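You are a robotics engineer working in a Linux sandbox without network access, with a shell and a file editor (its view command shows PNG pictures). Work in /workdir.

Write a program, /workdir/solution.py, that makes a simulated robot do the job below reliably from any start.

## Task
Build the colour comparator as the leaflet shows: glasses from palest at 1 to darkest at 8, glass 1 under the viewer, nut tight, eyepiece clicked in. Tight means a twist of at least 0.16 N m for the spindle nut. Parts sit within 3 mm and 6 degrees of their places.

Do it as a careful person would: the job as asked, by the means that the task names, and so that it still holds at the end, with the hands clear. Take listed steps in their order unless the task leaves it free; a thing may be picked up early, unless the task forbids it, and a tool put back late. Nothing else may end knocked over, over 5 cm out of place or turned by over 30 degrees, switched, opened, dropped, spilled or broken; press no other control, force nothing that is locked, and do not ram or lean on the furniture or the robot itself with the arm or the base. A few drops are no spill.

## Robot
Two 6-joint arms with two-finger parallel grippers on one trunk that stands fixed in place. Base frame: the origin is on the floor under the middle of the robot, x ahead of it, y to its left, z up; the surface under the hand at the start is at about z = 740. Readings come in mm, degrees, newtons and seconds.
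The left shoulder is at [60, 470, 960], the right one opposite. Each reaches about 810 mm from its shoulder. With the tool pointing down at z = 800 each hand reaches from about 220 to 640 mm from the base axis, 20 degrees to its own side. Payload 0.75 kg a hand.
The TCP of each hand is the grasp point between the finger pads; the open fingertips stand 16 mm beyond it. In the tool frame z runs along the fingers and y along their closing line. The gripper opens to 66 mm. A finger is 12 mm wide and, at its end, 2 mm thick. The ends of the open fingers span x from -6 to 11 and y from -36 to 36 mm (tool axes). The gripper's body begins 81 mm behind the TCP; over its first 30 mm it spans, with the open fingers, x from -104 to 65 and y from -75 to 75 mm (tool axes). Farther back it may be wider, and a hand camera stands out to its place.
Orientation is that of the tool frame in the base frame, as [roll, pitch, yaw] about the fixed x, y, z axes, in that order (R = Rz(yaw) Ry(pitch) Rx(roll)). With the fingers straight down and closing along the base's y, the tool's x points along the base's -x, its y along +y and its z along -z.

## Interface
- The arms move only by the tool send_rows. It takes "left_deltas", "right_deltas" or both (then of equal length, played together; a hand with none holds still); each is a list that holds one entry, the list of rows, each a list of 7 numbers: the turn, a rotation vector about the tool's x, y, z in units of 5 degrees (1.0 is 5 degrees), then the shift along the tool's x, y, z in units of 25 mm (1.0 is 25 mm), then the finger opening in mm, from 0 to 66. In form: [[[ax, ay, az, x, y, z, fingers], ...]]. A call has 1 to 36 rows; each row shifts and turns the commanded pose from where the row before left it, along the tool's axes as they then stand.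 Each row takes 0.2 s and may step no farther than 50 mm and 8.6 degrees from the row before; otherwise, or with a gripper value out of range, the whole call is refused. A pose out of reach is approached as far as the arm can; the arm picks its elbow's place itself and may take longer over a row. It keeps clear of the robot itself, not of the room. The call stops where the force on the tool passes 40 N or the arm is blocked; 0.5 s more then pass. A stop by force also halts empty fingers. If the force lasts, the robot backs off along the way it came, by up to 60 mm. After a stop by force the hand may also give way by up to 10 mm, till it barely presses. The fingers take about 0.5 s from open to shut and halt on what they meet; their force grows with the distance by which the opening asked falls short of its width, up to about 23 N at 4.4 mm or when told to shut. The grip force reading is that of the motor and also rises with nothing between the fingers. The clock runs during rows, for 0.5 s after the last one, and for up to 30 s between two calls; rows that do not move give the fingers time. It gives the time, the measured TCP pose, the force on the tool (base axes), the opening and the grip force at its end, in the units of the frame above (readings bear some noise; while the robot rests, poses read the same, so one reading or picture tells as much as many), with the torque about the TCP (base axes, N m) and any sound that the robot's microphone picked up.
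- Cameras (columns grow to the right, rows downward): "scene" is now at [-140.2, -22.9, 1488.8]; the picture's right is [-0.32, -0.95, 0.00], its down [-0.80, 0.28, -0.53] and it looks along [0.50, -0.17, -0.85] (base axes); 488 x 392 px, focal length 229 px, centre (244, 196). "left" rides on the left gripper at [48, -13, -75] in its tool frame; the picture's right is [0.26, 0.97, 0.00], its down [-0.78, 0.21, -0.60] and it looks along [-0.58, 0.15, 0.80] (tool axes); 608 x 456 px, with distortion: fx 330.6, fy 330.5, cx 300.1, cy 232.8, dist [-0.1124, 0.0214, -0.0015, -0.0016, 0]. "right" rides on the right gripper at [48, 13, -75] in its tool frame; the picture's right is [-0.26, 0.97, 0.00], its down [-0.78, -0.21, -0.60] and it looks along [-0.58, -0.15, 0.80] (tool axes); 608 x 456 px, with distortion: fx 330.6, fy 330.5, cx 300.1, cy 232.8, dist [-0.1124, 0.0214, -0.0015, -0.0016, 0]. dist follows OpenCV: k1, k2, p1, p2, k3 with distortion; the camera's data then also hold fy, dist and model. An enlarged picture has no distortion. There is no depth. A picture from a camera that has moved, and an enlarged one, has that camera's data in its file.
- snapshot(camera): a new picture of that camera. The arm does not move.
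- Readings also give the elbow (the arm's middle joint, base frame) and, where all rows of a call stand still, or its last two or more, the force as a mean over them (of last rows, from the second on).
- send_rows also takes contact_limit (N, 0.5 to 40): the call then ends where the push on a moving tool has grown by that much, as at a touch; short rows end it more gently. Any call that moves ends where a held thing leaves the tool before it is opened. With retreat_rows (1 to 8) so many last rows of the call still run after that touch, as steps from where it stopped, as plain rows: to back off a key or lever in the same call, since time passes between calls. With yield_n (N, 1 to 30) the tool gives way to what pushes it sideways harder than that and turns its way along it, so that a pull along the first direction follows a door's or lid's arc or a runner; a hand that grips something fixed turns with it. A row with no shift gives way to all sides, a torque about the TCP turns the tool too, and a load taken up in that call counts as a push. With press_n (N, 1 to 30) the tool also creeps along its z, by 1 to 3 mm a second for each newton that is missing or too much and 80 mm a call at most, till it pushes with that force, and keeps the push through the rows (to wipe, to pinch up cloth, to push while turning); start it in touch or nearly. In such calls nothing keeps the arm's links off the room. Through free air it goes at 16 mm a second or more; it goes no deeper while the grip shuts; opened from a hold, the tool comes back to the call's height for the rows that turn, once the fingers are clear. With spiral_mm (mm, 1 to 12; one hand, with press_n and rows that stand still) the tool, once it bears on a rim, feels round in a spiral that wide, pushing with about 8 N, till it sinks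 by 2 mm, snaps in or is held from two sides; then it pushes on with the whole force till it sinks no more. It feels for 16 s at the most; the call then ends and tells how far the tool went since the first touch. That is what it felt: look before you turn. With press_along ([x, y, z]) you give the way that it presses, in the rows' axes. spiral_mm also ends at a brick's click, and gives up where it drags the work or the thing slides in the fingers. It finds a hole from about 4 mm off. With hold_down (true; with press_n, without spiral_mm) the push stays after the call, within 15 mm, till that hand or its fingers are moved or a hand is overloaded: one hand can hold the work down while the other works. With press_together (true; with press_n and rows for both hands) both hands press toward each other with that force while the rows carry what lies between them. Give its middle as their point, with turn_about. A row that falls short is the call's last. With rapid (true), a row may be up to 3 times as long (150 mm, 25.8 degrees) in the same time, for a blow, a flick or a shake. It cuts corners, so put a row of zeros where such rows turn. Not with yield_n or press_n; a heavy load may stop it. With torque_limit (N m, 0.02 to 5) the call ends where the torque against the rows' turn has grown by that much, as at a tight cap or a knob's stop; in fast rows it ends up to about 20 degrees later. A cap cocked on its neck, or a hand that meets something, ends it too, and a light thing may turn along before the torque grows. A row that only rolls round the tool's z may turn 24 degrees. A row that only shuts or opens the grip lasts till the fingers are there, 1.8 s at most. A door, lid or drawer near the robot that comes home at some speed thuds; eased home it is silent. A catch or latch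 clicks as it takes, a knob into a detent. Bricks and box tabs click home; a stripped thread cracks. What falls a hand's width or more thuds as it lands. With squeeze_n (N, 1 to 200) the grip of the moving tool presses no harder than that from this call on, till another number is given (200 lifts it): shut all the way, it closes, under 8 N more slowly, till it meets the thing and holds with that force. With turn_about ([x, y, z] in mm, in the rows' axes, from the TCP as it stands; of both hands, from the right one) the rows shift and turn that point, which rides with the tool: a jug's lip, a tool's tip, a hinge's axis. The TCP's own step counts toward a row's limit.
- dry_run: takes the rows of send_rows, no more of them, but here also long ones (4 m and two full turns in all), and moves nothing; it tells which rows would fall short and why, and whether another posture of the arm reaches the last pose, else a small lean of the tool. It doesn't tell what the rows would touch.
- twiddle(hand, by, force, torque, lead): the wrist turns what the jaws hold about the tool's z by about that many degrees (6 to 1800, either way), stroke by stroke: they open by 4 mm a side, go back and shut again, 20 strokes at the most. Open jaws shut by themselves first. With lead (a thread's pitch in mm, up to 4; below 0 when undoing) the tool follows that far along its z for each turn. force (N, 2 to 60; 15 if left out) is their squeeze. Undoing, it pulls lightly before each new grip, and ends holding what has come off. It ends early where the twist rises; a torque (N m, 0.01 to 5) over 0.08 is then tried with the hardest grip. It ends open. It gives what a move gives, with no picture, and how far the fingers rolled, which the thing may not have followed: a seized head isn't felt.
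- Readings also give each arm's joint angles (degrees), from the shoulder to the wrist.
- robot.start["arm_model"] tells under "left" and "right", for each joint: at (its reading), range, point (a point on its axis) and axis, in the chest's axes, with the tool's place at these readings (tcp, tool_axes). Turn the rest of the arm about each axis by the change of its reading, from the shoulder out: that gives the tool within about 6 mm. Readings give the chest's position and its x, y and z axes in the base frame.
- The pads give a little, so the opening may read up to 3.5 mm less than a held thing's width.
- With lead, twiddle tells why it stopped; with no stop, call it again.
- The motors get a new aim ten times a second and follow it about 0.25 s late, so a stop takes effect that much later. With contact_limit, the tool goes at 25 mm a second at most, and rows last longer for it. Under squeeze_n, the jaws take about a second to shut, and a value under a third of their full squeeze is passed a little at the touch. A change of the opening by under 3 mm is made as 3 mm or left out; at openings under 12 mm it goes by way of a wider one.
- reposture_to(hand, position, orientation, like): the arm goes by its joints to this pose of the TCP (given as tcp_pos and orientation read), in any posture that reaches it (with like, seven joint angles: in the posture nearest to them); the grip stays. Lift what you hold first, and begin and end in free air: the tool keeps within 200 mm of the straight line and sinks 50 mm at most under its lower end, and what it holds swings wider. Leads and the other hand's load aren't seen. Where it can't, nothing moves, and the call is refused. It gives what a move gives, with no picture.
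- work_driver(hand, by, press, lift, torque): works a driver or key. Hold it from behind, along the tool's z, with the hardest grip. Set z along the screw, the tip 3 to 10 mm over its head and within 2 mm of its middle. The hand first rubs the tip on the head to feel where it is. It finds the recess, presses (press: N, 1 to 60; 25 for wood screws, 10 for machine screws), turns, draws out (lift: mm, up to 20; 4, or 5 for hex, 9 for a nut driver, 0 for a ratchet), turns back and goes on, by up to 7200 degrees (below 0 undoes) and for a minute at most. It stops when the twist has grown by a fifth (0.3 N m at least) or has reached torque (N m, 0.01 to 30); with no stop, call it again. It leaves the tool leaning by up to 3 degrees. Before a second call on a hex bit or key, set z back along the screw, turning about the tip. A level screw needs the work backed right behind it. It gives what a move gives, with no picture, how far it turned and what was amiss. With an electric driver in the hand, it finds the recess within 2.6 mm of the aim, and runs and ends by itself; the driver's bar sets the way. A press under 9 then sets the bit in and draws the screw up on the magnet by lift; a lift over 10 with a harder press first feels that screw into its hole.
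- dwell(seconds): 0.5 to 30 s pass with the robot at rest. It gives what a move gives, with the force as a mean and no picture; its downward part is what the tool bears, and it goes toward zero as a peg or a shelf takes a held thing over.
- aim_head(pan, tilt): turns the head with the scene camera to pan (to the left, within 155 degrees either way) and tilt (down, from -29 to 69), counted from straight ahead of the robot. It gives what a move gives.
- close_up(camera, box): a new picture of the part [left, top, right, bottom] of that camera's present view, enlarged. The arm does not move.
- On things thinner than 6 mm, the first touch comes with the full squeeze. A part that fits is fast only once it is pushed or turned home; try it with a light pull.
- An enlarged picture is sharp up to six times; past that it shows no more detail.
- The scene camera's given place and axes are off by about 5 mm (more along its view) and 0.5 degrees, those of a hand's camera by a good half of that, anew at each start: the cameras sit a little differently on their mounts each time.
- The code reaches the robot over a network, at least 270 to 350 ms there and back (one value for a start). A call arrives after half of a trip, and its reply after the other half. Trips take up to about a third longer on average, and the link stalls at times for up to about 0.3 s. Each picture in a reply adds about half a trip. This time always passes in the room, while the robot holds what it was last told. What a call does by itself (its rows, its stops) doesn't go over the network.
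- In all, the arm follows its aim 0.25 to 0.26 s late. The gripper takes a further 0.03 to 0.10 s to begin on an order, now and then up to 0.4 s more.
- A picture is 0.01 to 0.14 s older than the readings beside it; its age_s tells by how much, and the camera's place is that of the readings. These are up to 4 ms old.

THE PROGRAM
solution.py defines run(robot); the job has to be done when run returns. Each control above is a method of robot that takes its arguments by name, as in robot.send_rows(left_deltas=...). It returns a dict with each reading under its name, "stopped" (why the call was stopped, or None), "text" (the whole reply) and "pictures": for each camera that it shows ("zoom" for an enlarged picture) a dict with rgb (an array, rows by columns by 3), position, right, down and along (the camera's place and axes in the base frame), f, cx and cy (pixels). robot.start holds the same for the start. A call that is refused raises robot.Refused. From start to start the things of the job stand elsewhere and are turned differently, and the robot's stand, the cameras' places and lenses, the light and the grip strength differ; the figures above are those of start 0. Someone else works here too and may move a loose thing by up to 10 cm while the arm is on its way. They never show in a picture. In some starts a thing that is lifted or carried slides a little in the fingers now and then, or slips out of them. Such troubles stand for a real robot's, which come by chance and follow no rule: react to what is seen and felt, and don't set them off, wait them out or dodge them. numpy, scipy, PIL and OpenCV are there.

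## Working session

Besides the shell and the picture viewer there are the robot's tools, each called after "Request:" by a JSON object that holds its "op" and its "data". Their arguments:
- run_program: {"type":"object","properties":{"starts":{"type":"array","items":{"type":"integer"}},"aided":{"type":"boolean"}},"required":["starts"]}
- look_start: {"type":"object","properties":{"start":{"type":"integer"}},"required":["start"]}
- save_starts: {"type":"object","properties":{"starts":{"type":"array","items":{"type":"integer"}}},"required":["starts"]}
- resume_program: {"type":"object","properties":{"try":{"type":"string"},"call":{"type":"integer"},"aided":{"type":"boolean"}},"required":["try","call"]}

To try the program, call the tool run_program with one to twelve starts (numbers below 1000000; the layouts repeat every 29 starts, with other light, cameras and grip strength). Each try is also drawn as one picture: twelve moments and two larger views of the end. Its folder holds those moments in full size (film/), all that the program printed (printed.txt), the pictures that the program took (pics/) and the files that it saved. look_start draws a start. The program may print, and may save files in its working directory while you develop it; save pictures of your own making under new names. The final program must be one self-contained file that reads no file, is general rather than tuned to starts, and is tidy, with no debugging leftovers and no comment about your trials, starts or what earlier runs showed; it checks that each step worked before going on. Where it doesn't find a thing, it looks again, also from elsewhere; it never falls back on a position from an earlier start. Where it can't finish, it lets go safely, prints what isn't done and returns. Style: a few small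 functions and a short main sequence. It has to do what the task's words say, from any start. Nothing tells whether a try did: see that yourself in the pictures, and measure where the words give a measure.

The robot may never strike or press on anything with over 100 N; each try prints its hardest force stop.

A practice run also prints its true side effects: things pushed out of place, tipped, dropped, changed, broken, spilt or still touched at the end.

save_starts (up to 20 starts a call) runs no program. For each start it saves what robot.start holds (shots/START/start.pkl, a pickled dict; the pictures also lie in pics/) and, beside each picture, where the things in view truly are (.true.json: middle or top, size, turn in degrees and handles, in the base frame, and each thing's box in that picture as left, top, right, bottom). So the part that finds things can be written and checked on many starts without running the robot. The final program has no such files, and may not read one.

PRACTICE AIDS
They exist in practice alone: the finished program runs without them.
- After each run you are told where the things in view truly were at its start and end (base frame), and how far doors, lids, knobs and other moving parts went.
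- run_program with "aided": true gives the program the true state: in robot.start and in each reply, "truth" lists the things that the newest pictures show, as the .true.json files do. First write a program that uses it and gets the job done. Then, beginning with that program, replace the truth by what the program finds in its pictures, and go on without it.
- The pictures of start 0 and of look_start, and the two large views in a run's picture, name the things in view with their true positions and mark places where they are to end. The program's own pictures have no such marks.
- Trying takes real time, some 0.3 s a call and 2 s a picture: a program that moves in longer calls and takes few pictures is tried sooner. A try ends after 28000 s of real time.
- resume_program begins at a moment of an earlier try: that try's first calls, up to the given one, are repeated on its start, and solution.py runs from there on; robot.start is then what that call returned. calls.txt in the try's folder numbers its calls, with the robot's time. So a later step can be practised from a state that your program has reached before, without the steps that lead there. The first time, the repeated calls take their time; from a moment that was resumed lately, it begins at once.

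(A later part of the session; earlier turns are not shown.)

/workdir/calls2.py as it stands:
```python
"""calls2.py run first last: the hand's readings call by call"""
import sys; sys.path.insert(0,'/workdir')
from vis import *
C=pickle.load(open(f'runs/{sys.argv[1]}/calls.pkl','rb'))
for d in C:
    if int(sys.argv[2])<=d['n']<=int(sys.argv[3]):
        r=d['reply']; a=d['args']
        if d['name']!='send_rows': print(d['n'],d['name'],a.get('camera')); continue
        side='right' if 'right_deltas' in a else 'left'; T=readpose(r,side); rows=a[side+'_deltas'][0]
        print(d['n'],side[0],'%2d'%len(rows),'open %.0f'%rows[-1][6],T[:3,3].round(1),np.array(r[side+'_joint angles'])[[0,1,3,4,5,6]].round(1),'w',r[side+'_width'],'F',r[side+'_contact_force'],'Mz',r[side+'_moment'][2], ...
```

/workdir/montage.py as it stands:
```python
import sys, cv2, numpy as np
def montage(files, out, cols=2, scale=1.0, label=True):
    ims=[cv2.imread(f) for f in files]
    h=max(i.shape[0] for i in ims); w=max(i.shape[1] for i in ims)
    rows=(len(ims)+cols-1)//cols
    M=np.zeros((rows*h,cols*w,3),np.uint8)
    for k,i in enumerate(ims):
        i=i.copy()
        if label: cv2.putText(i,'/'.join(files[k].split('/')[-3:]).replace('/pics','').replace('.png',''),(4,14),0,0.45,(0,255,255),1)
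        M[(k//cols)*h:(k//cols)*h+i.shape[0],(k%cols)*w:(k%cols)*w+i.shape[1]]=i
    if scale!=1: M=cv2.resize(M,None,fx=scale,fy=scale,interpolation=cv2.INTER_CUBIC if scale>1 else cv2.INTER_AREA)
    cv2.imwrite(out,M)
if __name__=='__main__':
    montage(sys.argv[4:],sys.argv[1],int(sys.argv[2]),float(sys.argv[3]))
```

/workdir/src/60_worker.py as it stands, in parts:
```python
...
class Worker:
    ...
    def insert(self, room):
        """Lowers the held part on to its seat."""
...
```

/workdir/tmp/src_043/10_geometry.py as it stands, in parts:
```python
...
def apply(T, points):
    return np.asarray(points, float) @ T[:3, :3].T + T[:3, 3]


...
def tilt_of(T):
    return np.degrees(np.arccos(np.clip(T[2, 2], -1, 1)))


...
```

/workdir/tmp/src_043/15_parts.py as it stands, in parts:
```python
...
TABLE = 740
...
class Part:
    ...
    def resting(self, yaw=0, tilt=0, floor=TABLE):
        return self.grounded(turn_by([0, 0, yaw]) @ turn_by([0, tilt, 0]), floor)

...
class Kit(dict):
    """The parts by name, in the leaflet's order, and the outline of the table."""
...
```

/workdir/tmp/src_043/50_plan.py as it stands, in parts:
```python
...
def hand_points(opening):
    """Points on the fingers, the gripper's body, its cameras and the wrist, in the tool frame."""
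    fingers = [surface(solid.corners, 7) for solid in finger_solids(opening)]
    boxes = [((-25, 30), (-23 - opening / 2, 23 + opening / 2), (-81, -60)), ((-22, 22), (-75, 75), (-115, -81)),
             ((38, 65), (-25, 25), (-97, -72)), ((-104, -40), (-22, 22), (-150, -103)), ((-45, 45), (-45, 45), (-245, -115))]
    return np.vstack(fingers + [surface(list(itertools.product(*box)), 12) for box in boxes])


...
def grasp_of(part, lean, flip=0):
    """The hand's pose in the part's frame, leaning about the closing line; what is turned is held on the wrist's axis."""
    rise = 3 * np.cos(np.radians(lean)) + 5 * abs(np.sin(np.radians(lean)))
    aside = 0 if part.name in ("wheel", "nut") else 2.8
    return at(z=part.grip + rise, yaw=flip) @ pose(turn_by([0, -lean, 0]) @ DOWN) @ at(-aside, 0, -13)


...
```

Request:
{"op": "run_program", "data": {"starts": [50,51,52,53,54,55,56,57,58,59,60,67]}}

```text
start 50: the program ran to its end; ended at 1232 s after 731 calls; force stops 0; side effects: none; picture: runs/043_start50/film.png
truly, at the start (base frame, mm): comparator base middle [435.0, -90.0, 792.0], turned -90.0 degrees; daylight filter middle [306.0, 11.0, 746.0], turned -180.0 degrees; colour wheel middle [508.0, 215.0, 750.0], turned -66.0 degrees; white glass standard middle [351.0, 151.0, 747.0], turned -27.0 degrees; cream glass standard middle [339.0, 241.0, 747.0], turned 48.0 degrees; yellow glass standard middle [480.0, 96.0, 747.0], turned -171.0 degrees; gold glass standard middle [235.0, 354.0, 747.0], turned -61.0 degrees; orange glass standard middle [328.0, 368.0, 747.0], turned -153.0 degrees; red glass standard middle [343.0, 93.0, 747.0], turned -144.0 degrees; brown glass standard middle [323.0, -100.0, 747.0], turned 69.0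 degrees; wheel cover middle [452.0, -327.0, 748.0], turned 166.0 degrees; sample cell middle [315.0, -218.0, 777.0], turned 38.0 degrees; light shield middle [542.0, -203.0, 775.0], turned -166.0 degrees; prism viewer middle [309.0, -511.0, 753.0], turned -75.0 degrees; spindle nut middle [277.0, -88.0, 748.0], turned -171.0 degrees; eyepiece middle [321.0, -408.0, 754.0], turned -132.0 degrees
truly, at the end (base frame, mm): comparator base middle [434.0, -91.0, 792.0], turned -89.0 degrees; daylight filter middle [434.0, -93.0, 776.0], turned -179.0 degrees; colour wheel middle [433.0, -52.0, 795.0], turned -89.0 degrees; white glass standard middle [433.0, -93.0, 796.0], turned 74.0 degrees; cream glass standard middle [403.0, -81.0, 796.0], turned 94.0 degrees; yellow glass standard middle [391.0, -52.0, 796.0], turned 172.0 degrees; gold glass standard middle [402.0, -22.0, 796.0], turned 54.0 degrees; orange glass standard middle [432.0, -10.0, 796.0], turned 40.0 degrees; red glass standard middle [462.0, -22.0, 796.0], turned 171.0 degrees; brown glass standard middle [474.0, -51.0, 796.0], turned 126.0 degrees; wheel cover middle [433.0, -52.0, 812.0], turned 116.0 degrees; light shield middle [433.0, -144.0, 810.0], turned -164.0 degrees; prism viewer middle [433.0, -134.0, 848.0], turned -88.0 degrees; spindle nut middle [433.0, -51.0, 828.0], turned -149.0 degrees; eyepiece middle [432.0, -128.0, 871.0], turned -42.0 degrees
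Trouble: the gold is not where it was.
Trouble: the fingers do not get down round the eyepiece.
The colour comparator is built.

start 51: the program ran to its end; ended at 1734 s after 1015 calls; force stops 0; side effects: none; picture: runs/043_start51/film.png
truly, at the start (base frame, mm): comparator base middle [573.0, 32.0, 792.0], turned 166.0 degrees; daylight filter middle [572.0, 159.0, 746.0], turned -52.0 degrees; colour wheel middle [467.0, 277.0, 750.0], turned 113.0 degrees; white glass standard middle [334.0, 29.0, 747.0], turned 162.0 degrees; cream glass standard middle [398.0, 431.0, 747.0], turned 82.0 degrees; yellow glass standard middle [419.0, 506.0, 747.0], turned -35.0 degrees; gold glass standard middle [426.0, -99.0, 747.0], turned 131.0 degrees; orange glass standard middle [412.0, 93.0, 747.0], turned -66.0 degrees; red glass standard middle [679.0, 336.0, 747.0], turned -87.0 degrees; brown glass standard middle [350.0, 201.0, 747.0], turned 128.0 degrees; black glass standard middle [573.0, 319.0, 747.0], turned 4.0 degrees; wheel cover middle [537.0, -138.0, 748.0], turned -80.0 degrees; sample cell middle [684.0, -176.0, 777.0], turned -32.0 degrees; light shield middle [593.0, -264.0, 775.0], turned 9.0 degrees; prism viewer middle [405.0, -328.0, 753.0], turned -83.0 degrees; spindle nut middle [390.0, 36.0, 748.0], turned 148.0 degrees
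truly, at the end (base frame, mm): comparator base middle [445.0, -83.0, 792.0], turned 113.0 degrees; daylight filter middle [444.0, -81.0, 776.0], turned -91.0 degrees; colour wheel middle [460.0, -119.0, 795.0], turned 113.0 degrees; white glass standard middle [444.0, -81.0, 796.0], turned 168.0 degrees; cream glass standard middle [476.0, -80.0, 796.0], turned -120.0 degrees; yellow glass standard middle [499.0, -103.0, 796.0], turned 59.0 degrees; gold glass standard middle [499.0, -135.0, 796.0], turned -115.0 degrees; orange glass standard middle [477.0, -158.0, 796.0], turned -45.0 degrees; red glass standard middle [444.0, -158.0, 796.0], turned -141.0 degrees; brown glass standard middle [422.0, -135.0, 796.0], turned -80.0 degrees; black glass standard middle [421.0, -103.0, 796.0], turned -149.0 degrees; wheel cover middle [460.0, -120.0, 812.0], turned -116.0 degrees; sample cell middle [424.0, -35.0, 800.0], turned -68.0 degrees; light shield middle [424.0, -35.0, 810.0], turned 33.0 degrees; prism viewer middle [427.0, -44.0, 848.0], turned 112.0 degrees; spindle nut middle [460.0, -120.0, 828.0], turned 90.0 degrees
Trouble: the gold is not where it was.
The colour comparator is built.

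start 52: the program ran to its end; ended at 1571 s after 907 calls; force stops 0; side effects: none; picture: runs/043_start52/film.png
truly, at the start (base frame, mm): comparator base middle [482.0, 3.0, 792.0], turned -92.0 degrees; daylight filter middle [319.0, -196.0, 746.0], turned 134.0 degrees; colour wheel middle [661.0, 218.0, 750.0], turned 82.0 degrees; white glass standard middle [636.0, -85.0, 747.0], turned -135.0 degrees; cream glass standard middle [358.0, 424.0, 747.0], turned -78.0 degrees; yellow glass standard middle [456.0, 140.0, 747.0], turned -17.0 degrees; gold glass standard middle [461.0, 235.0, 747.0], turned -153.0 degrees; red glass standard middle [377.0, 182.0, 747.0], turned -36.0 degrees; brown glass standard middle [350.0, 94.0, 747.0], turned 164.0 degrees; black glass standard middle [352.0, 225.0, 747.0], turned 2.0 degrees; wheel cover middle [449.0, -230.0, 748.0], turned 2.0 degrees; sample cell middle [591.0, -185.0, 777.0], turned 38.0 degrees; light shield middle [294.0, -91.0, 775.0], turned -96.0 degrees; prism viewer middle [369.0, -384.0, 753.0], turned 179.0 degrees; spindle nut middle [352.0, -86.0, 748.0], turned 98.0 degrees; eyepiece middle [585.0, -311.0, 754.0], turned -177.0 degrees
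truly, at the end (base frame, mm): comparator base middle [431.0, -72.0, 792.0], turned -83.0 degrees; daylight filter middle [431.0, -74.0, 776.0], turned 145.0 degrees; colour wheel middle [427.0, -33.0, 795.0], turned -83.0 degrees; white glass standard middle [432.0, -73.0, 796.0], turned -64.0 degrees; cream glass standard middle [401.0, -65.0, 796.0], turned -48.0 degrees; yellow glass standard middle [385.0, -37.0, 796.0], turned -42.0 degrees; gold glass standard middle [394.0, -6.0, 796.0], turned -151.0 degrees; red glass standard middle [453.0, 1.0, 796.0], turned 7.0 degrees; brown glass standard middle [469.0, -27.0, 796.0], turned 153.0 degrees; black glass standard middle [460.0, -58.0, 796.0], turned -81.0 degrees; wheel cover middle [426.0, -32.0, 812.0], turned 49.0 degrees; light shield middle [438.0, -124.0, 810.0], turned -107.0 degrees; prism viewer middle [436.0, -115.0, 848.0], turned -83.0 degrees; spindle nut middle [426.0, -32.0, 828.0], turned 169.0 degrees; eyepiece middle [435.0, -108.0, 871.0], turned 180.0 degrees
The colour comparator is built.

start 53: the program ran to its end; ended at 1630 s after 948 calls; force stops 0; side effects: none; picture: runs/043_start53/film.png
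truly, at the start (base frame, mm): comparator base middle [577.0, -85.0, 792.0], turned -80.0 degrees; daylight filter middle [434.0, -180.0, 746.0], turned -77.0 degrees; colour wheel middle [599.0, 211.0, 750.0], turned -81.0 degrees; white glass standard middle [424.0, 332.0, 747.0], turned 0.0 degrees; cream glass standard middle [589.0, 337.0, 747.0], turned -87.0 degrees; yellow glass standard middle [497.0, 103.0, 747.0], turned -87.0 degrees; gold glass standard middle [435.0, 99.0, 747.0], turned 23.0 degrees; orange glass standard middle [349.0, 298.0, 747.0], turned -172.0 degrees; red glass standard middle [545.0, 319.0, 747.0], turned 155.0 degrees; brown glass standard middle [461.0, 234.0, 747.0], turned -16.0 degrees; black glass standard middle [460.0, -18.0, 747.0], turned -86.0 degrees; wheel cover middle [638.0, -300.0, 748.0], turned -15.0 degrees; sample cell middle [450.0, -112.0, 777.0], turned -6.0 degrees; light shield middle [444.0, -242.0, 775.0], turned 13.0 degrees; prism viewer middle [439.0, -437.0, 753.0], turned -174.0 degrees; spindle nut middle [378.0, -16.0, 748.0], turned -146.0 degrees
truly, at the end (base frame, mm): comparator base middle [453.0, -112.0, 792.0], turned -33.0 degrees; colour wheel middle [420.0, -91.0, 795.0], turned -33.0 degrees; white glass standard middle [455.0, -114.0, 796.0], turned -138.0 degrees; cream glass standard middle [428.0, -132.0, 796.0], turned 144.0 degrees; yellow glass standard middle [397.0, -126.0, 796.0], turned -32.0 degrees; gold glass standard middle [379.0, -100.0, 796.0], turned -35.0 degrees; orange glass standard middle [385.0, -68.0, 796.0], turned -140.0 degrees; red glass standard middle [411.0, -50.0, 796.0], turned 53.0 degrees; brown glass standard middle [442.0, -56.0, 796.0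], turned 16.0 degrees; black glass standard middle [460.0, -83.0, 796.0], turned -85.0 degrees; wheel cover middle [419.0, -90.0, 812.0], turned 162.0 degrees; sample cell middle [496.0, -140.0, 800.0], turned -100.0 degrees; light shield middle [496.0, -140.0, 810.0], turned 19.0 degrees; prism viewer middle [489.0, -135.0, 848.0], turned -34.0 degrees; spindle nut middle [419.0, -91.0, 828.0], turned -50.0 degrees; eyepiece middle [483.0, -131.0, 871.0], turned 127.0 degrees
The colour comparator is built.

start 54: the program ran to its end; ended at 1193 s after 680 calls; force stops 0; side effects: none; picture: runs/043_start54/film.png
truly, at the start (base frame, mm): comparator base middle [468.0, -54.0, 792.0], turned -86.0 degrees; daylight filter middle [453.0, -270.0, 746.0], turned -132.0 degrees; colour wheel middle [610.0, 183.0, 750.0], turned -7.0 degrees; white glass standard middle [419.0, 270.0, 747.0], turned 67.0 degrees; cream glass standard middle [598.0, -9.0, 747.0], turned -44.0 degrees; yellow glass standard middle [350.0, 292.0, 747.0], turned -33.0 degrees; gold glass standard middle [434.0, 211.0, 747.0], turned -10.0 degrees; orange glass standard middle [512.0, 268.0, 747.0], turned 0.0 degrees; red glass standard middle [555.0, 279.0, 747.0], turned -59.0 degrees; brown glass standard middle [383.0, 90.0, 747.0], turned -158.0 degrees; black glass standard middle [598.0, -105.0, 747.0], turned 89.0 degrees; wheel cover middle [561.0, -270.0, 748.0], turned -87.0 degrees; sample cell middle [663.0, -169.0, 777.0], turned -117.0 degrees; light shield middle [491.0, -439.0, 775.0], turned 95.0 degrees; prism viewer middle [379.0, -402.0, 753.0], turned 90.0 degrees; spindle nut middle [348.0, -180.0, 748.0], turned -66.0 degrees
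truly, at the end (base frame, mm): comparator base middle [419.0, -76.0, 792.0], turned -73.0 degrees; daylight filter middle [420.0, -78.0, 776.0], turned -84.0 degrees; colour wheel middle [407.0, -39.0, 795.0], turned -72.0 degrees; white glass standard middle [419.0, -78.0, 796.0], turned -16.0 degrees; cream glass standard middle [388.0, -76.0, 796.0], turned -24.0 degrees; yellow glass standard middle [367.0, -51.0, 796.0], turned -137.0 degrees; gold glass standard middle [369.0, -19.0, 796.0], turned -80.0 degrees; orange glass standard middle [394.0, 2.0, 796.0], turned -42.0 degrees; red glass standard middle [426.0, -1.0, 796.0], turned -92.0 degrees; brown glass standard middle [447.0, -26.0, 796.0], turned 131.0 degrees; wheel cover middle [408.0, -38.0, 812.0], turned -96.0 degrees; light shield middle [435.0, -126.0, 810.0], turned 143.0 degrees; prism viewer middle [432.0, -117.0, 848.0], turned -73.0 degrees; spindle nut middle [407.0, -38.0, 828.0], turned -29.0 degrees; eyepiece middle [430.0, -111.0, 871.0], turned 118.0 degrees
The colour comparator is built.

start 55: the program ran to its end; ended at 1359 s after 788 calls; force stops 0; side effects: none; picture: runs/043_start55/film.png
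truly, at the start (base frame, mm): comparator base middle [485.0, 160.0, 792.0], turned -90.0 degrees; daylight filter middle [360.0, 283.0, 746.0], turned 11.0 degrees; colour wheel middle [502.0, 414.0, 750.0], turned -82.0 degrees; white glass standard middle [339.0, 99.0, 747.0], turned 94.0 degrees; yellow glass standard middle [483.0, 301.0, 747.0], turned -143.0 degrees; gold glass standard middle [299.0, 168.0, 747.0], turned 32.0 degrees; orange glass standard middle [378.0, 159.0, 747.0], turned -52.0 degrees; brown glass standard middle [631.0, 201.0, 747.0], turned -131.0 degrees; wheel cover middle [588.0, -142.0, 748.0], turned 175.0 degrees; sample cell middle [511.0, -313.0, 777.0], turned -107.0 degrees; light shield middle [407.0, -179.0, 775.0], turned 158.0 degrees; prism viewer middle [302.0, -230.0, 753.0], turned -99.0 degrees; spindle nut middle [327.0, 215.0, 748.0], turned -168.0 degrees; eyepiece middle [463.0, -62.0, 754.0], turned -135.0 degrees; colour comparator leaflet middle [797.0, 184.0, 873.0], turned -99.0 degrees
truly, at the end (base frame, mm): comparator base middle [484.0, 161.0, 792.0], turned -89.0 degrees; colour wheel middle [484.0, 200.0, 795.0], turned -90.0 degrees; white glass standard middle [484.0, 159.0, 796.0], turned 99.0 degrees; cream glass standard middle [455.0, 171.0, 796.0], turned -60.0 degrees; yellow glass standard middle [442.0, 201.0, 796.0], turned -122.0 degrees; gold glass standard middle [454.0, 231.0, 796.0], turned 45.0 degrees; orange glass standard middle [484.0, 243.0, 796.0], turned -23.0 degrees; red glass standard middle [513.0, 231.0, 796.0], turned -28.0 degrees; brown glass standard middle [526.0, 201.0, 796.0], turned 101.0 degrees; black glass standard middle [514.0, 171.0, 796.0], turned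 72.0 degrees; wheel cover middle [483.0, 201.0, 812.0], turned -113.0 degrees; light shield middle [485.0, 110.0, 810.0], turned -170.0 degrees; prism viewer middle [484.0, 119.0, 848.0], turned -89.0 degrees; spindle nut middle [483.0, 201.0, 828.0], turned -134.0 degrees; eyepiece middle [484.0, 125.0, 871.0], turned -162.0 degrees; blue-capped vial middle [335.0, -745.0, 756.0], turned -86.0 degrees
The colour comparator is built.

start 56: the program ran to its end; ended at 1223 s after 718 calls; force stops 0; side effects: none; picture: runs/043_start56/film.png
truly, at the start (base frame, mm): comparator base middle [535.0, -202.0, 792.0], turned -77.0 degrees; colour wheel middle [586.0, 24.0, 750.0], turned 86.0 degrees; cream glass standard middle [458.0, 44.0, 747.0], turned 104.0 degrees; yellow glass standard middle [429.0, 1.0, 747.0], turned 102.0 degrees; gold glass standard middle [427.0, 277.0, 747.0], turned -158.0 degrees; orange glass standard middle [345.0, -131.0, 747.0], turned -63.0 degrees; red glass standard middle [512.0, 135.0, 747.0], turned -40.0 degrees; brown glass standard middle [367.0, -35.0, 747.0], turned -59.0 degrees; black glass standard middle [402.0, -109.0, 747.0], turned 161.0 degrees; wheel cover middle [588.0, -528.0, 748.0], turned -6.0 degrees; sample cell middle [390.0, -234.0, 777.0], turned -47.0 degrees; light shield middle [384.0, -338.0, 775.0], turned 176.0 degrees; prism viewer middle [364.0, -573.0, 753.0], turned -143.0 degrees; spindle nut middle [448.0, -371.0, 748.0], turned -28.0 degrees; eyepiece middle [446.0, -477.0, 754.0], turned 103.0 degrees
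truly, at the end (base frame, mm): comparator base middle [532.0, -202.0, 792.0], turned -75.0 degrees; daylight filter middle [533.0, -204.0, 776.0], turned -117.0 degrees; colour wheel middle [522.0, -164.0, 795.0], turned -75.0 degrees; white glass standard middle [532.0, -204.0, 796.0], turned 175.0 degrees; cream glass standard middle [501.0, -200.0, 796.0], turned 52.0 degrees; yellow glass standard middle [481.0, -174.0, 796.0], turned 69.0 degrees; gold glass standard middle [486.0, -143.0, 796.0], turned 177.0 degrees; orange glass standard middle [511.0, -123.0, 796.0], turned -125.0 degrees; red glass standard middle [542.0, -127.0, 796.0], turned -138.0 degrees; brown glass standard middle [562.0, -152.0, 796.0], turned -6.0 degrees; black glass standard middle [558.0, -185.0, 796.0], turned 161.0 degrees; wheel cover middle [522.0, -163.0, 812.0], turned 80.0 degrees; sample cell middle [546.0, -252.0, 800.0], turned -29.0 degrees; light shield middle [546.0, -252.0, 810.0], turned -158.0 degrees; prism viewer middle [543.0, -243.0, 848.0], turned -75.0 degrees; spindle nut middle [522.0, -163.0, 828.0], turned 43.0 degrees
The colour comparator is built.

start 57: the program ran to its end; ended at 1231 s after 711 calls; force stops 0; side effects: none; picture: runs/043_start57/film.png
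truly, at the start (base frame, mm): comparator base middle [478.0, -29.0, 792.0], turned 4.0 degrees; daylight filter middle [299.0, -89.0, 746.0], turned -89.0 degrees; colour wheel middle [461.0, 149.0, 750.0], turned 126.0 degrees; white glass standard middle [310.0, 33.0, 747.0], turned 166.0 degrees; cream glass standard middle [582.0, 158.0, 747.0], turned 15.0 degrees; yellow glass standard middle [291.0, 163.0, 747.0], turned 145.0 degrees; gold glass standard middle [276.0, -154.0, 747.0], turned 108.0 degrees; orange glass standard middle [236.0, -55.0, 747.0], turned -13.0 degrees; red glass standard middle [281.0, 288.0, 747.0], turned 52.0 degrees; brown glass standard middle [349.0, 260.0, 747.0], turned 63.0 degrees; black glass standard middle [340.0, 99.0, 747.0], turned -151.0 degrees; wheel cover middle [507.0, -295.0, 748.0], turned -173.0 degrees; sample cell middle [292.0, -421.0, 777.0], turned 95.0 degrees; light shield middle [363.0, -198.0, 775.0], turned -105.0 degrees; prism viewer middle [338.0, -342.0, 753.0], turned -2.0 degrees; spindle nut middle [390.0, -133.0, 748.0], turned 95.0 degrees
truly, at the end (base frame, mm): comparator base middle [477.0, -30.0, 792.0], turned 5.0 degrees; daylight filter middle [479.0, -30.0, 776.0], turned -83.0 degrees; colour wheel middle [437.0, -34.0, 795.0], turned 4.0 degrees; white glass standard middle [478.0, -31.0, 796.0], turned 144.0 degrees; cream glass standard middle [467.0, -61.0, 796.0], turned -13.0 degrees; yellow glass standard middle [439.0, -75.0, 796.0], turned 139.0 degrees; gold glass standard middle [408.0, -65.0, 796.0], turned 98.0 degrees; orange glass standard middle [394.0, -36.0, 796.0], turned -8.0 degrees; red glass standard middle [405.0, -6.0, 796.0], turned -88.0 degrees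; brown glass standard middle [434.0, 8.0, 796.0], turned 178.0 degrees; black glass standard middle [464.0, -2.0, 796.0], turned -121.0 degrees; wheel cover middle [437.0, -33.0, 812.0], turned -138.0 degrees; light shield middle [528.0, -25.0, 810.0], turned -151.0 degrees; prism viewer middle [519.0, -26.0, 848.0], turned 3.0 degrees; spindle nut middle [437.0, -33.0, 828.0], turned 89.0 degrees; eyepiece middle [513.0, -26.0, 871.0], turned -105.0 degrees
The colour comparator is built.

start 58: the program ran to its end; ended at 1280 s after 727 calls; force stops 0; side effects: none; picture: runs/043_start58/film.png
truly, at the start (base frame, mm): comparator base middle [475.0, -150.0, 792.0], turned -91.0 degrees; daylight filter middle [561.0, -309.0, 746.0], turned -147.0 degrees; colour wheel middle [576.0, 189.0, 750.0], turned -11.0 degrees; white glass standard middle [420.0, 84.0, 747.0], turned -101.0 degrees; cream glass standard middle [395.0, 131.0, 747.0], turned 144.0 degrees; yellow glass standard middle [347.0, 207.0, 747.0], turned 98.0 degrees; gold glass standard middle [548.0, 89.0, 747.0], turned -7.0 degrees; orange glass standard middle [311.0, 265.0, 747.0], turned -155.0 degrees; red glass standard middle [423.0, 31.0, 747.0], turned 32.0 degrees; brown glass standard middle [340.0, -21.0, 747.0], turned -164.0 degrees; black glass standard middle [413.0, 264.0, 747.0], turned -106.0 degrees; wheel cover middle [515.0, -495.0, 748.0], turned 86.0 degrees; sample cell middle [319.0, -115.0, 777.0], turned 134.0 degrees; light shield middle [533.0, -390.0, 775.0], turned 163.0 degrees; prism viewer middle [358.0, -400.0, 753.0], turned 91.0 degrees; spindle nut middle [350.0, -236.0, 748.0], turned -151.0 degrees
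truly, at the end (base frame, mm): comparator base middle [472.0, -149.0, 792.0], turned -89.0 degrees; colour wheel middle [472.0, -110.0, 795.0], turned -89.0 degrees; white glass standard middle [472.0, -151.0, 796.0], turned -152.0 degrees; cream glass standard middle [442.0, -139.0, 796.0], turned 6.0 degrees; yellow glass standard middle [430.0, -110.0, 796.0], turned -83.0 degrees; gold glass standard middle [441.0, -80.0, 796.0], turned -33.0 degrees; orange glass standard middle [470.0, -67.0, 796.0], turned 38.0 degrees; red glass standard middle [500.0, -79.0, 796.0], turned 21.0 degrees; brown glass standard middle [513.0, -109.0, 796.0], turned -144.0 degrees; black glass standard middle [501.0, -138.0, 796.0], turned -161.0 degrees; wheel cover middle [472.0, -109.0, 812.0], turned 128.0 degrees; sample cell middle [473.0, -200.0, 800.0], turned 124.0 degrees; light shield middle [474.0, -200.0, 810.0], turned 164.0 degrees; prism viewer middle [474.0, -191.0, 848.0], turned -91.0 degrees; spindle nut middle [472.0, -109.0, 828.0], turned -109.0 degrees; eyepiece middle [474.0, -185.0, 871.0], turned 3.0 degrees
The colour comparator is built.

start 59: the program ran to its end; ended at 1318 s after 786 calls; force stops 0; side effects: none; picture: runs/043_start59/film.png
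truly, at the start (base frame, mm): comparator base middle [444.0, 11.0, 792.0], turned 89.0 degrees; daylight filter middle [440.0, -152.0, 746.0], turned 25.0 degrees; colour wheel middle [527.0, 246.0, 750.0], turned -175.0 degrees; cream glass standard middle [372.0, 164.0, 747.0], turned -149.0 degrees; brown glass standard middle [409.0, 284.0, 747.0], turned -82.0 degrees; black glass standard middle [392.0, 354.0, 747.0], turned -176.0 degrees; wheel cover middle [507.0, -302.0, 748.0], turned 127.0 degrees; sample cell middle [286.0, 38.0, 777.0], turned 94.0 degrees; light shield middle [556.0, -156.0, 775.0], turned 128.0 degrees; prism viewer middle [318.0, -224.0, 753.0], turned 13.0 degrees; spindle nut middle [265.0, -117.0, 748.0], turned -99.0 degrees; eyepiece middle [369.0, -350.0, 754.0], turned -111.0 degrees; colour comparator leaflet middle [748.0, -58.0, 873.0], turned -85.0 degrees
truly, at the end (base frame, mm): comparator base middle [405.0, -3.0, 792.0], turned 72.0 degrees; daylight filter middle [405.0, -1.0, 776.0], turned 17.0 degrees; colour wheel middle [393.0, -41.0, 795.0], turned 71.0 degrees; white glass standard middle [406.0, -2.0, 796.0], turned -96.0 degrees; yellow glass standard middle [432.0, -55.0, 796.0], turned -46.0 degrees; gold glass standard middle [411.0, -79.0, 796.0], turned -136.0 degrees; red glass standard middle [355.0, -60.0, 796.0], turned 2.0 degrees; brown glass standard middle [353.0, -27.0, 796.0], turned -161.0 degrees; black glass standard middle [374.0, -3.0, 796.0], turned -140.0 degrees; wheel cover middle [392.0, -41.0, 812.0], turned 159.0 degrees; light shield middle [420.0, 46.0, 810.0], turned 149.0 degrees; prism viewer middle [417.0, 38.0, 848.0], turned 71.0 degrees; spindle nut middle [392.0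, -41.0, 828.0], turned -90.0 degrees; eyepiece middle [415.0, 32.0, 871.0], turned -126.0 degrees; red-capped vial middle [360.0, -895.0, 756.0], turned -86.0 degrees; blue-capped vial middle [285.0, -895.0, 756.0], turned -86.0 degrees
Trouble: the red is not where it was.
Trouble: the viewer cannot be brought to its seat as it is held.
The colour comparator is built.

start 60: the program ran to its end; ended at 1455 s after 799 calls; force stops 0; side effects: none; picture: runs/043_start60/film.png
truly, at the start (base frame, mm): comparator base middle [539.0, -58.0, 792.0], turned -180.0 degrees; daylight filter middle [364.0, -286.0, 746.0], turned -45.0 degrees; colour wheel middle [649.0, 115.0, 750.0], turned -167.0 degrees; white glass standard middle [533.0, 70.0, 747.0], turned -178.0 degrees; cream glass standard middle [385.0, 157.0, 747.0], turned 167.0 degrees; yellow glass standard middle [291.0, 126.0, 747.0], turned -86.0 degrees; gold glass standard middle [519.0, 253.0, 747.0], turned -133.0 degrees; orange glass standard middle [391.0, 48.0, 747.0], turned 93.0 degrees; red glass standard middle [470.0, 77.0, 747.0], turned -161.0 degrees; brown glass standard middle [511.0, 151.0, 747.0], turned 169.0 degrees; black glass standard middle [403.0, 218.0, 747.0], turned 113.0 degrees; wheel cover middle [559.0, -377.0, 748.0], turned 169.0 degrees; sample cell middle [486.0, -206.0, 777.0], turned 146.0 degrees; light shield middle [436.0, -283.0, 775.0], turned 131.0 degrees; prism viewer middle [334.0, -381.0, 753.0], turned -23.0 degrees; spindle nut middle [336.0, -203.0, 748.0], turned -147.0 degrees
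truly, at the end (base frame, mm): comparator base middle [444.0, -80.0, 792.0], turned 163.0 degrees; daylight filter middle [441.0, -79.0, 776.0], turned -53.0 degrees; colour wheel middle [481.0, -92.0, 795.0], turned 163.0 degrees; white glass standard middle [442.0, -80.0, 796.0], turned 162.0 degrees; cream glass standard middle [462.0, -55.0, 796.0], turned -45.0 degrees; yellow glass standard middle [494.0, -52.0, 796.0], turned -111.0 degrees; gold glass standard middle [519.0, -72.0, 796.0], turned 88.0 degrees; orange glass standard middle [522.0, -103.0, 796.0], turned 95.0 degrees; red glass standard middle [502.0, -129.0, 796.0], turned -91.0 degrees; brown glass standard middle [470.0, -132.0, 796.0], turned -167.0 degrees; black glass standard middle [445.0, -112.0, 796.0], turned -41.0 degrees; wheel cover middle [482.0, -92.0, 812.0], turned 163.0 degrees; light shield middle [394.0, -64.0, 810.0], turned 153.0 degrees; prism viewer middle [403.0, -67.0, 848.0], turned 164.0 degrees; spindle nut middle [482.0, -91.0, 828.0], turned -129.0 degrees; eyepiece middle [409.0, -68.0, 871.0], turned -58.0 degrees
The colour comparator is built.

start 67: the program ran to its end; ended at 1606 s after 909 calls; force stops 0; side effects: none; picture: runs/043_start67/film.png
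truly, at the start (base frame, mm): comparator base middle [557.0, 50.0, 792.0], turned 106.0 degrees; daylight filter middle [466.0, 230.0, 746.0], turned -156.0 degrees; colour wheel middle [623.0, 346.0, 750.0], turned -177.0 degrees; white glass standard middle [410.0, 403.0, 747.0], turned -118.0 degrees; cream glass standard middle [467.0, 406.0, 747.0], turned 40.0 degrees; yellow glass standard middle [505.0, 343.0, 747.0], turned 63.0 degrees; gold glass standard middle [383.0, 162.0, 747.0], turned 30.0 degrees; orange glass standard middle [384.0, 100.0, 747.0], turned 172.0 degrees; red glass standard middle [347.0, 250.0, 747.0], turned 163.0 degrees; brown glass standard middle [458.0, 319.0, 747.0], turned -31.0 degrees; black glass standard middle [403.0, 212.0, 747.0], turned 32.0 degrees; wheel cover middle [612.0, -195.0, 748.0], turned 37.0 degrees; sample cell middle [377.0, -307.0, 777.0], turned -101.0 degrees; light shield middle [361.0, 21.0, 775.0], turned -46.0 degrees; prism viewer middle [351.0, -231.0, 753.0], turned -171.0 degrees; spindle nut middle [414.0, -81.0, 748.0], turned 139.0 degrees
truly, at the end (base frame, mm): comparator base middle [460.0, -50.0, 792.0], turned 71.0 degrees; daylight filter middle [461.0, -48.0, 776.0], turned -134.0 degrees; colour wheel middle [446.0, -87.0, 795.0], turned 70.0 degrees; white glass standard middle [460.0, -48.0, 796.0], turned -88.0 degrees; cream glass standard middle [484.0, -69.0, 796.0], turned -162.0 degrees; yellow glass standard middle [485.0, -101.0, 796.0], turned 41.0 degrees; gold glass standard middle [464.0, -125.0, 796.0], turned 39.0 degrees; orange glass standard middle [432.0, -126.0, 796.0], turned -107.0 degrees; red glass standard middle [408.0, -105.0, 796.0], turned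 -152.0 degrees; brown glass standard middle [407.0, -73.0, 796.0], turned -1.0 degrees; black glass standard middle [428.0, -49.0, 796.0], turned -138.0 degrees; wheel cover middle [446.0, -88.0, 812.0], turned 179.0 degrees; light shield middle [477.0, -2.0, 810.0], turned -56.0 degrees; prism viewer middle [474.0, -10.0, 848.0], turned 71.0 degrees; spindle nut middle [447.0, -88.0, 828.0], turned 151.0 degrees; eyepiece middle [472.0, -16.0, 871.0], turned 1.0 degrees
The colour comparator is built.
```

```bash
cd /workdir; for d in runs/043_*; do echo "$(basename $d) $(grep "  tug" $d/out.txt | awk '{printf "(%s %s) ",$2,$3}') $(grep "cinch" $d/out.txt | sed 's/  */ /g' | tr '\n' ' ') snap:$(grep -c "HEARD.*snap" $d/out.txt) other:$(grep "HEARD" $d/out.txt | grep -v snap | awk '{printf "%s%s ",$1,$3}') $(grep STOPPED $d/out.txt | grep -v torque | cut -c1-90)"; done; for s in 50 59; do echo "== $s"; grep -B22 "TROUBLE the \(fingers\|viewer\)" runs/043_start$s/out.txt | grep -v "^       \|find" | cut -c1-150; done
```

```text
043_start50 (1.0 7.9) (0.3 0.3)   cinch [0. 0.25 0.26 0.26 0.3 0.35]  snap:1 other: 
043_start51 (4.1 8.0) (1.5 2.8) (0.9 0.6)   cinch [0. 0.25 0.3 0.32]  snap:1 other:    [225] send_rows STOPPED: stopped in row 7 (right hand): the held thing left the tool; t
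   [279] send_rows STOPPED: stopped in row 9 (right hand): the held thing left the tool; t
043_start52 (1.3 1.1) (0.3 0.4)   cinch [0. 0.26 0.26 0.28 0.3 ]  snap:1 other: 
043_start53 (1.2 0.8) (2.1 2.1)   cinch [0. 0.23 0.28 0.34]  snap:1 other: 
043_start54 (1.3 1.0) (0.3 0.7)   cinch [0. 0.21 0.26 0.32 0.35]  snap:1 other: 
043_start55 (0.5 0.7) (0.2 0.5)   cinch [0. 0.19 0.24 0.25 0.3 0.33]  snap:1 other: 
043_start56 (2.8 1.0) (2.3 0.3)   cinch [0. 0.2 0.21 0.27 0.27]  snap:1 other: 
043_start57 (1.1 8.7) (2.8 0.5)   cinch [0. 0.28 0.29]  snap:1 other: 
043_start58 (3.0 0.0) (1.1 0.1)   cinch [0. 0.27 0.28]  snap:1 other: 
043_start59 (1.6 1.1) (0.2 0.4)   cinch [0. 0.2 0.29 0.25 0.3 0.32]  snap:1 other: 
043_start60 (0.9 0.9) (3.1 1.5)   cinch [0. 0.24 0.25 0.31 0.31]  snap:1 other: 
043_start67 (0.3 0.4) (2.0 1.9)   cinch [0. 0.3 0.24 0.37 0.36]  snap:1 other:    [154] send_rows STOPPED: stopped in row 8 (right hand): the held thing left the tool; t
== 50
     lower 0.5 [ 0.85  0.11  0.72  0.19 -0.03 -0.04] [-2.8 -1.9  1.9]
     lower 3 [-0.55  0.05  0.85  0.    0.56 -0.02] [-9.9 -7.9 -0.5]
     lower 0.5 [-0.23  0.34  1.44  0.    0.46  0.26] [-8.2 -5.4  1.4]
     lower -1.5 [0.09 0.82 1.74 0.1  0.36 0.33] [-6.1 -3.6  1.2]
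     lower 3 [-0.12  1.11 -0.39 -0.21  0.46  0.15] [-9.5 -5.7 -0.8]
     lower 0.5 [-0.12  1.11  1.71 -0.31  0.47  0.15] [-4.2 -1.7  1.7]
     lower -1.5 [ 0.28  1.1   2.09 -0.41  0.47  0.04] [-4.3 -3.2  4. ]
  fit106 base     share 1.00 n 66 inn [-0.1  0.3  1.   0.1 -0.1  0.2] sd [4.4 4.3 1.5 0.4 0.4 3. ] 0.3s
  fit107 viewer   share 0.82 n 153 inn [-0.7 -0.6 -1.   0.5  0.1  0.1] sd [1.5 1.5 3.  2.5 2.5 3. ] 0.5s
  seat viewer [ 0.65 -0.66 -0.99] tilt 0.5 yaw 0.1
CHECKPOINT mount_viewer call 642
STEP mount_eyepiece clock 1091.2 call 642 real 1459 cpu 66
  glance [('eyepiece', 0.028)]
  route eyepiece right (36, 0) cost 2.3 + 6.2 (array([ 366., -420.,  740.]), 0)
  fit108 eyepiece share 0.38 n 153 inn [ 0.4  2.   0.6  0.7 -0.6  0.2] sd [5.  5.  1.5 1.  1.  3. ] 0.1s
  fit109 eyepiece share 0.63 n 145 inn [-1.   0.2 -2.4 -0.2  0.1  0.3] sd [5.  5.  1.5 1.  1.  3. ] 0.1s
  fit110 eyepiece share 0.66 n 145 inn [-1.   0.2 -2.5 -0.1  0.1  0.3] sd [4.3 4.2 1.7 0.9 0.9 3.1] 0.1s
     lower 38 [ 0.21 -0.69  0.02 -0.65  1.21 -0.6 ] [-8.1 -3.9  4.2]
     lower 28 [ 0.3   0.17 -0.08 -1.01  1.43 -0.34] [-6.9 -4.1  4. ]
     lower 8 [-0.51  0.29  0.71 -0.69  0.66 -0.27] [-1.7 -0.5  3.8]
     lower 3 [ 0.27 -0.25  2.69 -0.53  0.39 -0.  ] [-3.1 -2.3 15.6]
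     lower 0.3 [ 0.46 -0.36  5.08 -0.46  0.32  0.1 ] [-10.2  -6.2  22.5]
TROUBLE the fingers do not get down round the eyepiece
== 59
     lower 3 [-0.65 -0.58 -1.74 -0.45  0.12  0.05] [ -9.  -14.9  -1.4]
     lower 0.5 [ 0.54 -0.57 -1.07 -0.56 -0.01 -0.53] [-3.5 -6.   1. ]
     lower -1.5 [ 0.05 -0.08  0.86 -0.51  0.05 -0.19] [-5.1 -7.4  1.5]
     lower 3 [-0.25  0.11  1.66 -0.43 -0.01 -0.2 ] [-1.6 -5.5  2.6]
     lower 0.5 [-0.04  0.51 -0.24 -0.69 -0.05  0.12] [ -7.8 -12.7  -0.3]
     lower -1.5 [ 0.85 -0.38 -0.86 -0.91  0.01 -0.41] [ -6.4 -10.3   0.6]
     lower 3 [ 0.98  0.8   0.88 -0.2   0.12 -0.06] [ 0.2 -1.2  4. ]
     lower 0.5 [ 0.59  0.17  0.98 -0.2   0.12 -0.17] [6.3 5.8 3.8]
     lower -1.5 [ 0.6  -0.32  1.38 -0.36  0.23 -0.07] [-3.3 -8.3  5.3]
  fit107 base     share 0.97 n 77 inn [ 0.6 -0.1 -0.4  0.3 -0.1  0.2] sd [4.2 4.2 1.2 0.4 0.4 3. ] 0.3s
  fit108 shield   share 0.93 n 151 inn [-1.2  0.3 -0.3 -0.2  0.1  0. ] sd [1.5 1.5 3.  2.5 2.5 3. ] 0.5s
  seat shield [-0.12  1.24 -0.28] tilt 0.2 yaw -50.0
CHECKPOINT mount_shield call 634
STEP mount_viewer clock 1073.7 call 634 real 1330 cpu 68
  glance []
  route viewer right (12, 0) cost 0.7 + 2.5 None
  fit109 viewer   share 0.77 n 145 inn [ 2.2 -1.  -0.7 -0.2  0.3 -0. ] sd [4.7 4.8 2.  0.5 0.5 3. ] 0.1s
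     lower 33.0 [ 0.09  0.85  0.73  0.71 -0.15  0.34] [0.8 3.5 4.1]
     lower 23.0 [-0.88 -0.48 -0.15  0.37  0.28 -0.22] [-0.4 -0.8  4.5]
     lower 8 [-0.43 -0.42  0.25  0.23  0.34 -0.27] [-1.7 -2.7  6.1]
     lower 3 [0.89 1.15 0.26 0.52 0.01 0.16] [-0.1  1.   5.1]
     lower 0.3 [-0.51 -0.14 -0.43  0.12  0.31  0.19] [-1.4 -0.8  5.4]
TROUBLE the viewer cannot be brought to its seat as it is held
```

View /workdir/runs/043_start67/film.png

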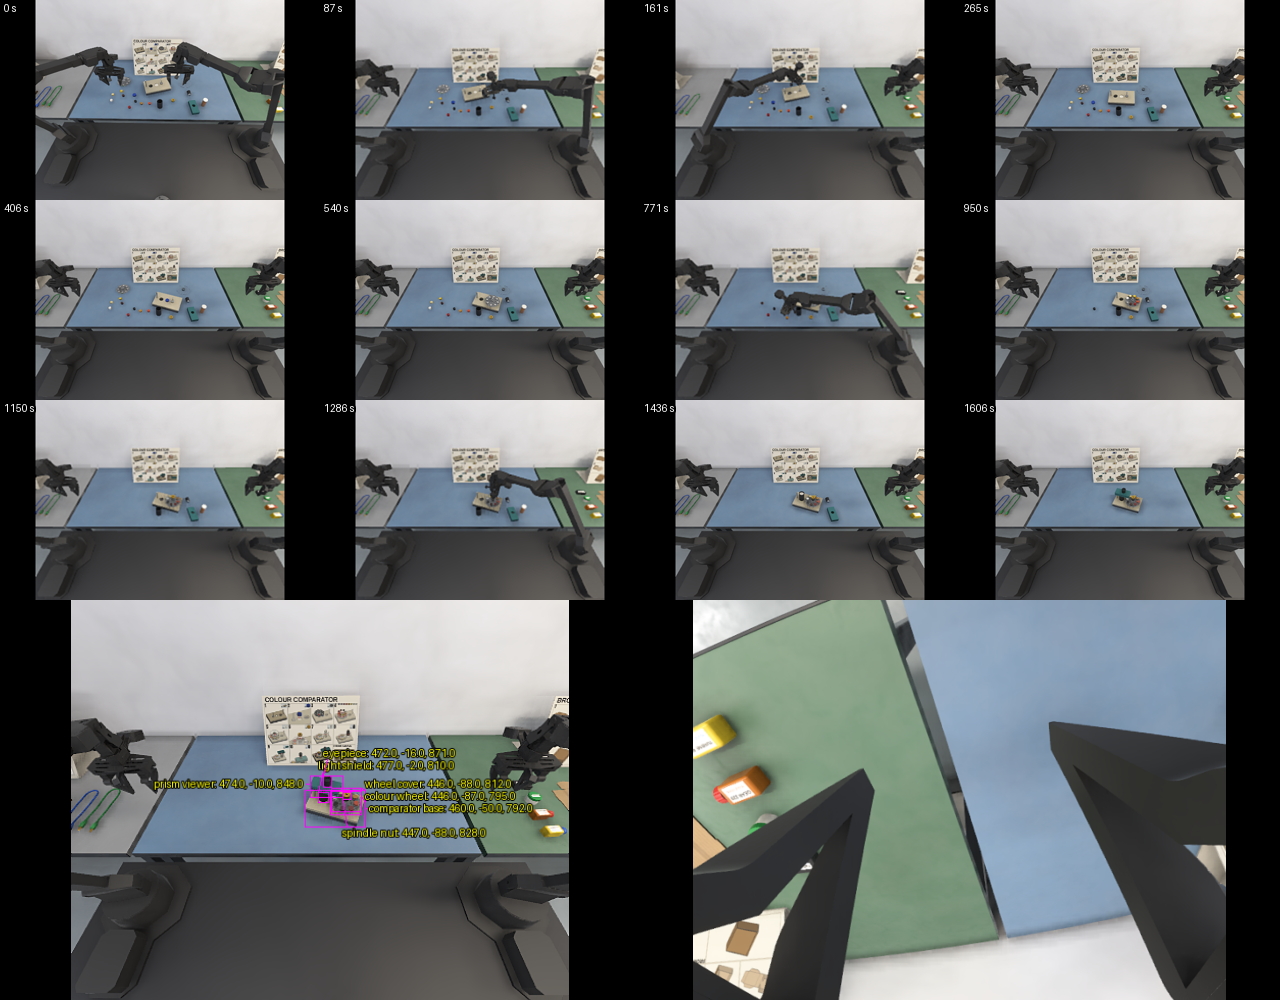

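```bash
cd /workdir && cat > tmp/a.py <<'E'
import sys; sys.path.insert(0,'/workdir')
from vis import *
K=Kit(); e=K['eyepiece']
for lean in (24,36,48,60,90):
    P=e.resting(0,88); H=P@e.spins@grasp_of(e,lean); H=H[(np.abs(H[:,2,1])<0.25)&(H[:,2,2]<-0.4)]
    for h in H:
        pts=hand_points(39); W=apply(h,pts); k=W[:,2].argmin()
        far=pts[:,2]<-70; j=W[far,2].argmin()
        print(lean,'tilt %.0f side %.2f'%(180-tilt_of(h),h[2,1]),'lowest %.1f'%(W[k,2]-TABLE),pts[k],'body %.1f'%(W[far,2][j]-TABLE),pts[far][j])
E
python - < tmp/a.py; grep -h "route eyepiece" runs/04[03]_*/out.txt | cut -c1-32 | sort | uniq -c; python calls2.py 043_start50 643 656 | cut -c1-150; python montage.py tmp/m.png 2 1 runs/043_start50/fit110.jpg runs/040_start45/fit133.jpg
```

```text
24 tilt 64 side 0.00 lowest -30.5 [-104.  -22. -103.] body -30.5 [-104.  -22. -103.]
24 tilt 64 side 0.17 lowest -33.5 [-104.  -22. -103.] body -33.5 [-104.  -22. -103.]
24 tilt 64 side -0.17 lowest -33.5 [-104.   22. -103.] body -33.5 [-104.   22. -103.]
36 tilt 52 side 0.00 lowest 2.0 [-104.  -22. -103.] body 2.0 [-104.  -22. -103.]
36 tilt 53 side 0.17 lowest -1.6 [-104.  -22. -103.] body -1.6 [-104.  -22. -103.]
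36 tilt 53 side -0.17 lowest -1.6 [-104.   22. -103.] body -1.6 [-104.   22. -103.]
48 tilt 40 side 0.00 lowest 9.2 [-2.2 19.5 16. ] body 34.9 [-104.  -22. -103.]
48 tilt 41 side 0.17 lowest 5.6 [ -2.2 -21.   16. ] body 30.9 [-104.  -22. -103.]
48 tilt 41 side -0.17 lowest 5.6 [-2.2 21.  16. ] body 30.9 [-104.   22. -103.]
60 tilt 28 side 0.00 lowest 9.7 [-2.2 19.5 16. ] body 67.0 [-104.  -22. -103.]
60 tilt 30 side 0.17 lowest 6.1 [ -2.2 -21.   16. ] body 62.5 [-104.  -22. -103.]
60 tilt 30 side -0.17 lowest 6.1 [-2.2 21.  16. ] body 62.5 [-104.   22. -103.]
90 tilt 2 side 0.00 lowest 11.5 [ 7.8 19.5 16. ] body 97.2 [ 30.  -42.5 -70.5]
90 tilt 10 side 0.17 lowest 7.9 [  7.8 -21.   16. ] body 88.5 [ 30.  -42.5 -70.5]
90 tilt 10 side -0.17 lowest 7.9 [ 7.8 21.  16. ] body 88.5 [ 30.   42.5 -70.5]
      1   route eyepiece left (-48, 0) c
      3   route eyepiece left (12, 0) co
      7   route eyepiece right (-48, 0) 
      3   route eyepiece right (-90, 0) 
     13   route eyepiece right (0, 0) co
      1   route eyepiece right (12, 0) c
      6   route eyepiece right (24, 0) c
      7   route eyepiece right (36, 0) c
      4   route eyepiece right (48, 0) c
      5   route eyepiece right (60, 0) c
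      3   route eyepiece right (90, 0) c
643 r  2 open 66 [ 434.1 -142.8  900.7] [ 38.4  27.4  82.5   7.9  63.6 125. ] w 63.9 F [-0.7, -0.6, -6.6] Mz -0.02   
644 r 26 open 66 [ 329.1 -523.4  997.3] [-10.9 -15.1 118.2  -0.4  76.1 -10.1] w 63.9 F [1.3, 0.1, -6.4] Mz -0.05   
645 snapshot scene
646 r 17 open 39 [ 333.4 -399.5  846.9] [ 27.5  32.  103.4 -18.7  94.2 -12.8] w 38.8 F [-9.3, -5.6, 1.3] Mz -0.02   
647 r  4 open 39 [ 332.5 -398.9  806.6] [ 27.3  37.5 103.2 -18.   89.1 -11.7] w 38.8 F [-8.0, -3.7, 3.8] Mz 0.02   
648 close_up right
649 r  1 open 39 [ 331.9 -398.4  796.6] [ 27.3  39.7 102.3 -17.8  89.  -11.5] w 38.8 F [-8.1, -3.9, 4.2] Mz 0.13   
650 r  1 open 39 [ 332.  -397.5  786.5] [ 27.6  41.4 101.8 -18.   88.2 -11.1] w 38.8 F [-6.9, -4.1, 4.0] Mz -0.09   
651 r  1 open 39 [ 331.2 -397.3  767.3] [ 27.6  43.7 101.8 -18.   85.2 -10.2] w 38.8 F [-1.7, -0.5, 3.8] Mz -0.06   
652 r  1 open 39 [ 332.  -397.8  764.3] [ 27.6  44.  101.8 -18.3  84.6 -10.2] w 38.8 F [-3.1, -2.3, 15.6] Mz 0.19   
653 r  1 open 39 [ 332.2 -397.9  764. ] [ 27.6  44.  101.8 -18.3  84.4 -10.2] w 38.8 F [-10.2, -6.2, 22.5] Mz 0.44   
654 r  2 open 39 [ 333.7 -396.9  762.5] [ 27.6  43.9 101.8 -18.2  83.7 -10.2] w 38.8 F [0.0, -0.7, -5.1] Mz 0.04   
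655 r  1 open 51 [ 334.  -396.7  762.7] [ 27.6  43.9 101.8 -18.2  83.7 -10.2] w 50.7 F [1.1, 0.2, -5.2] Mz -0.01   
656 r  5 open 51 [ 338.1 -394.1  797.1] [ 27.6  38.  103.  -18.   86.2 -11.4] w 50.7 F [6.8, 3.6, -6.8] Mz 0.09   
```

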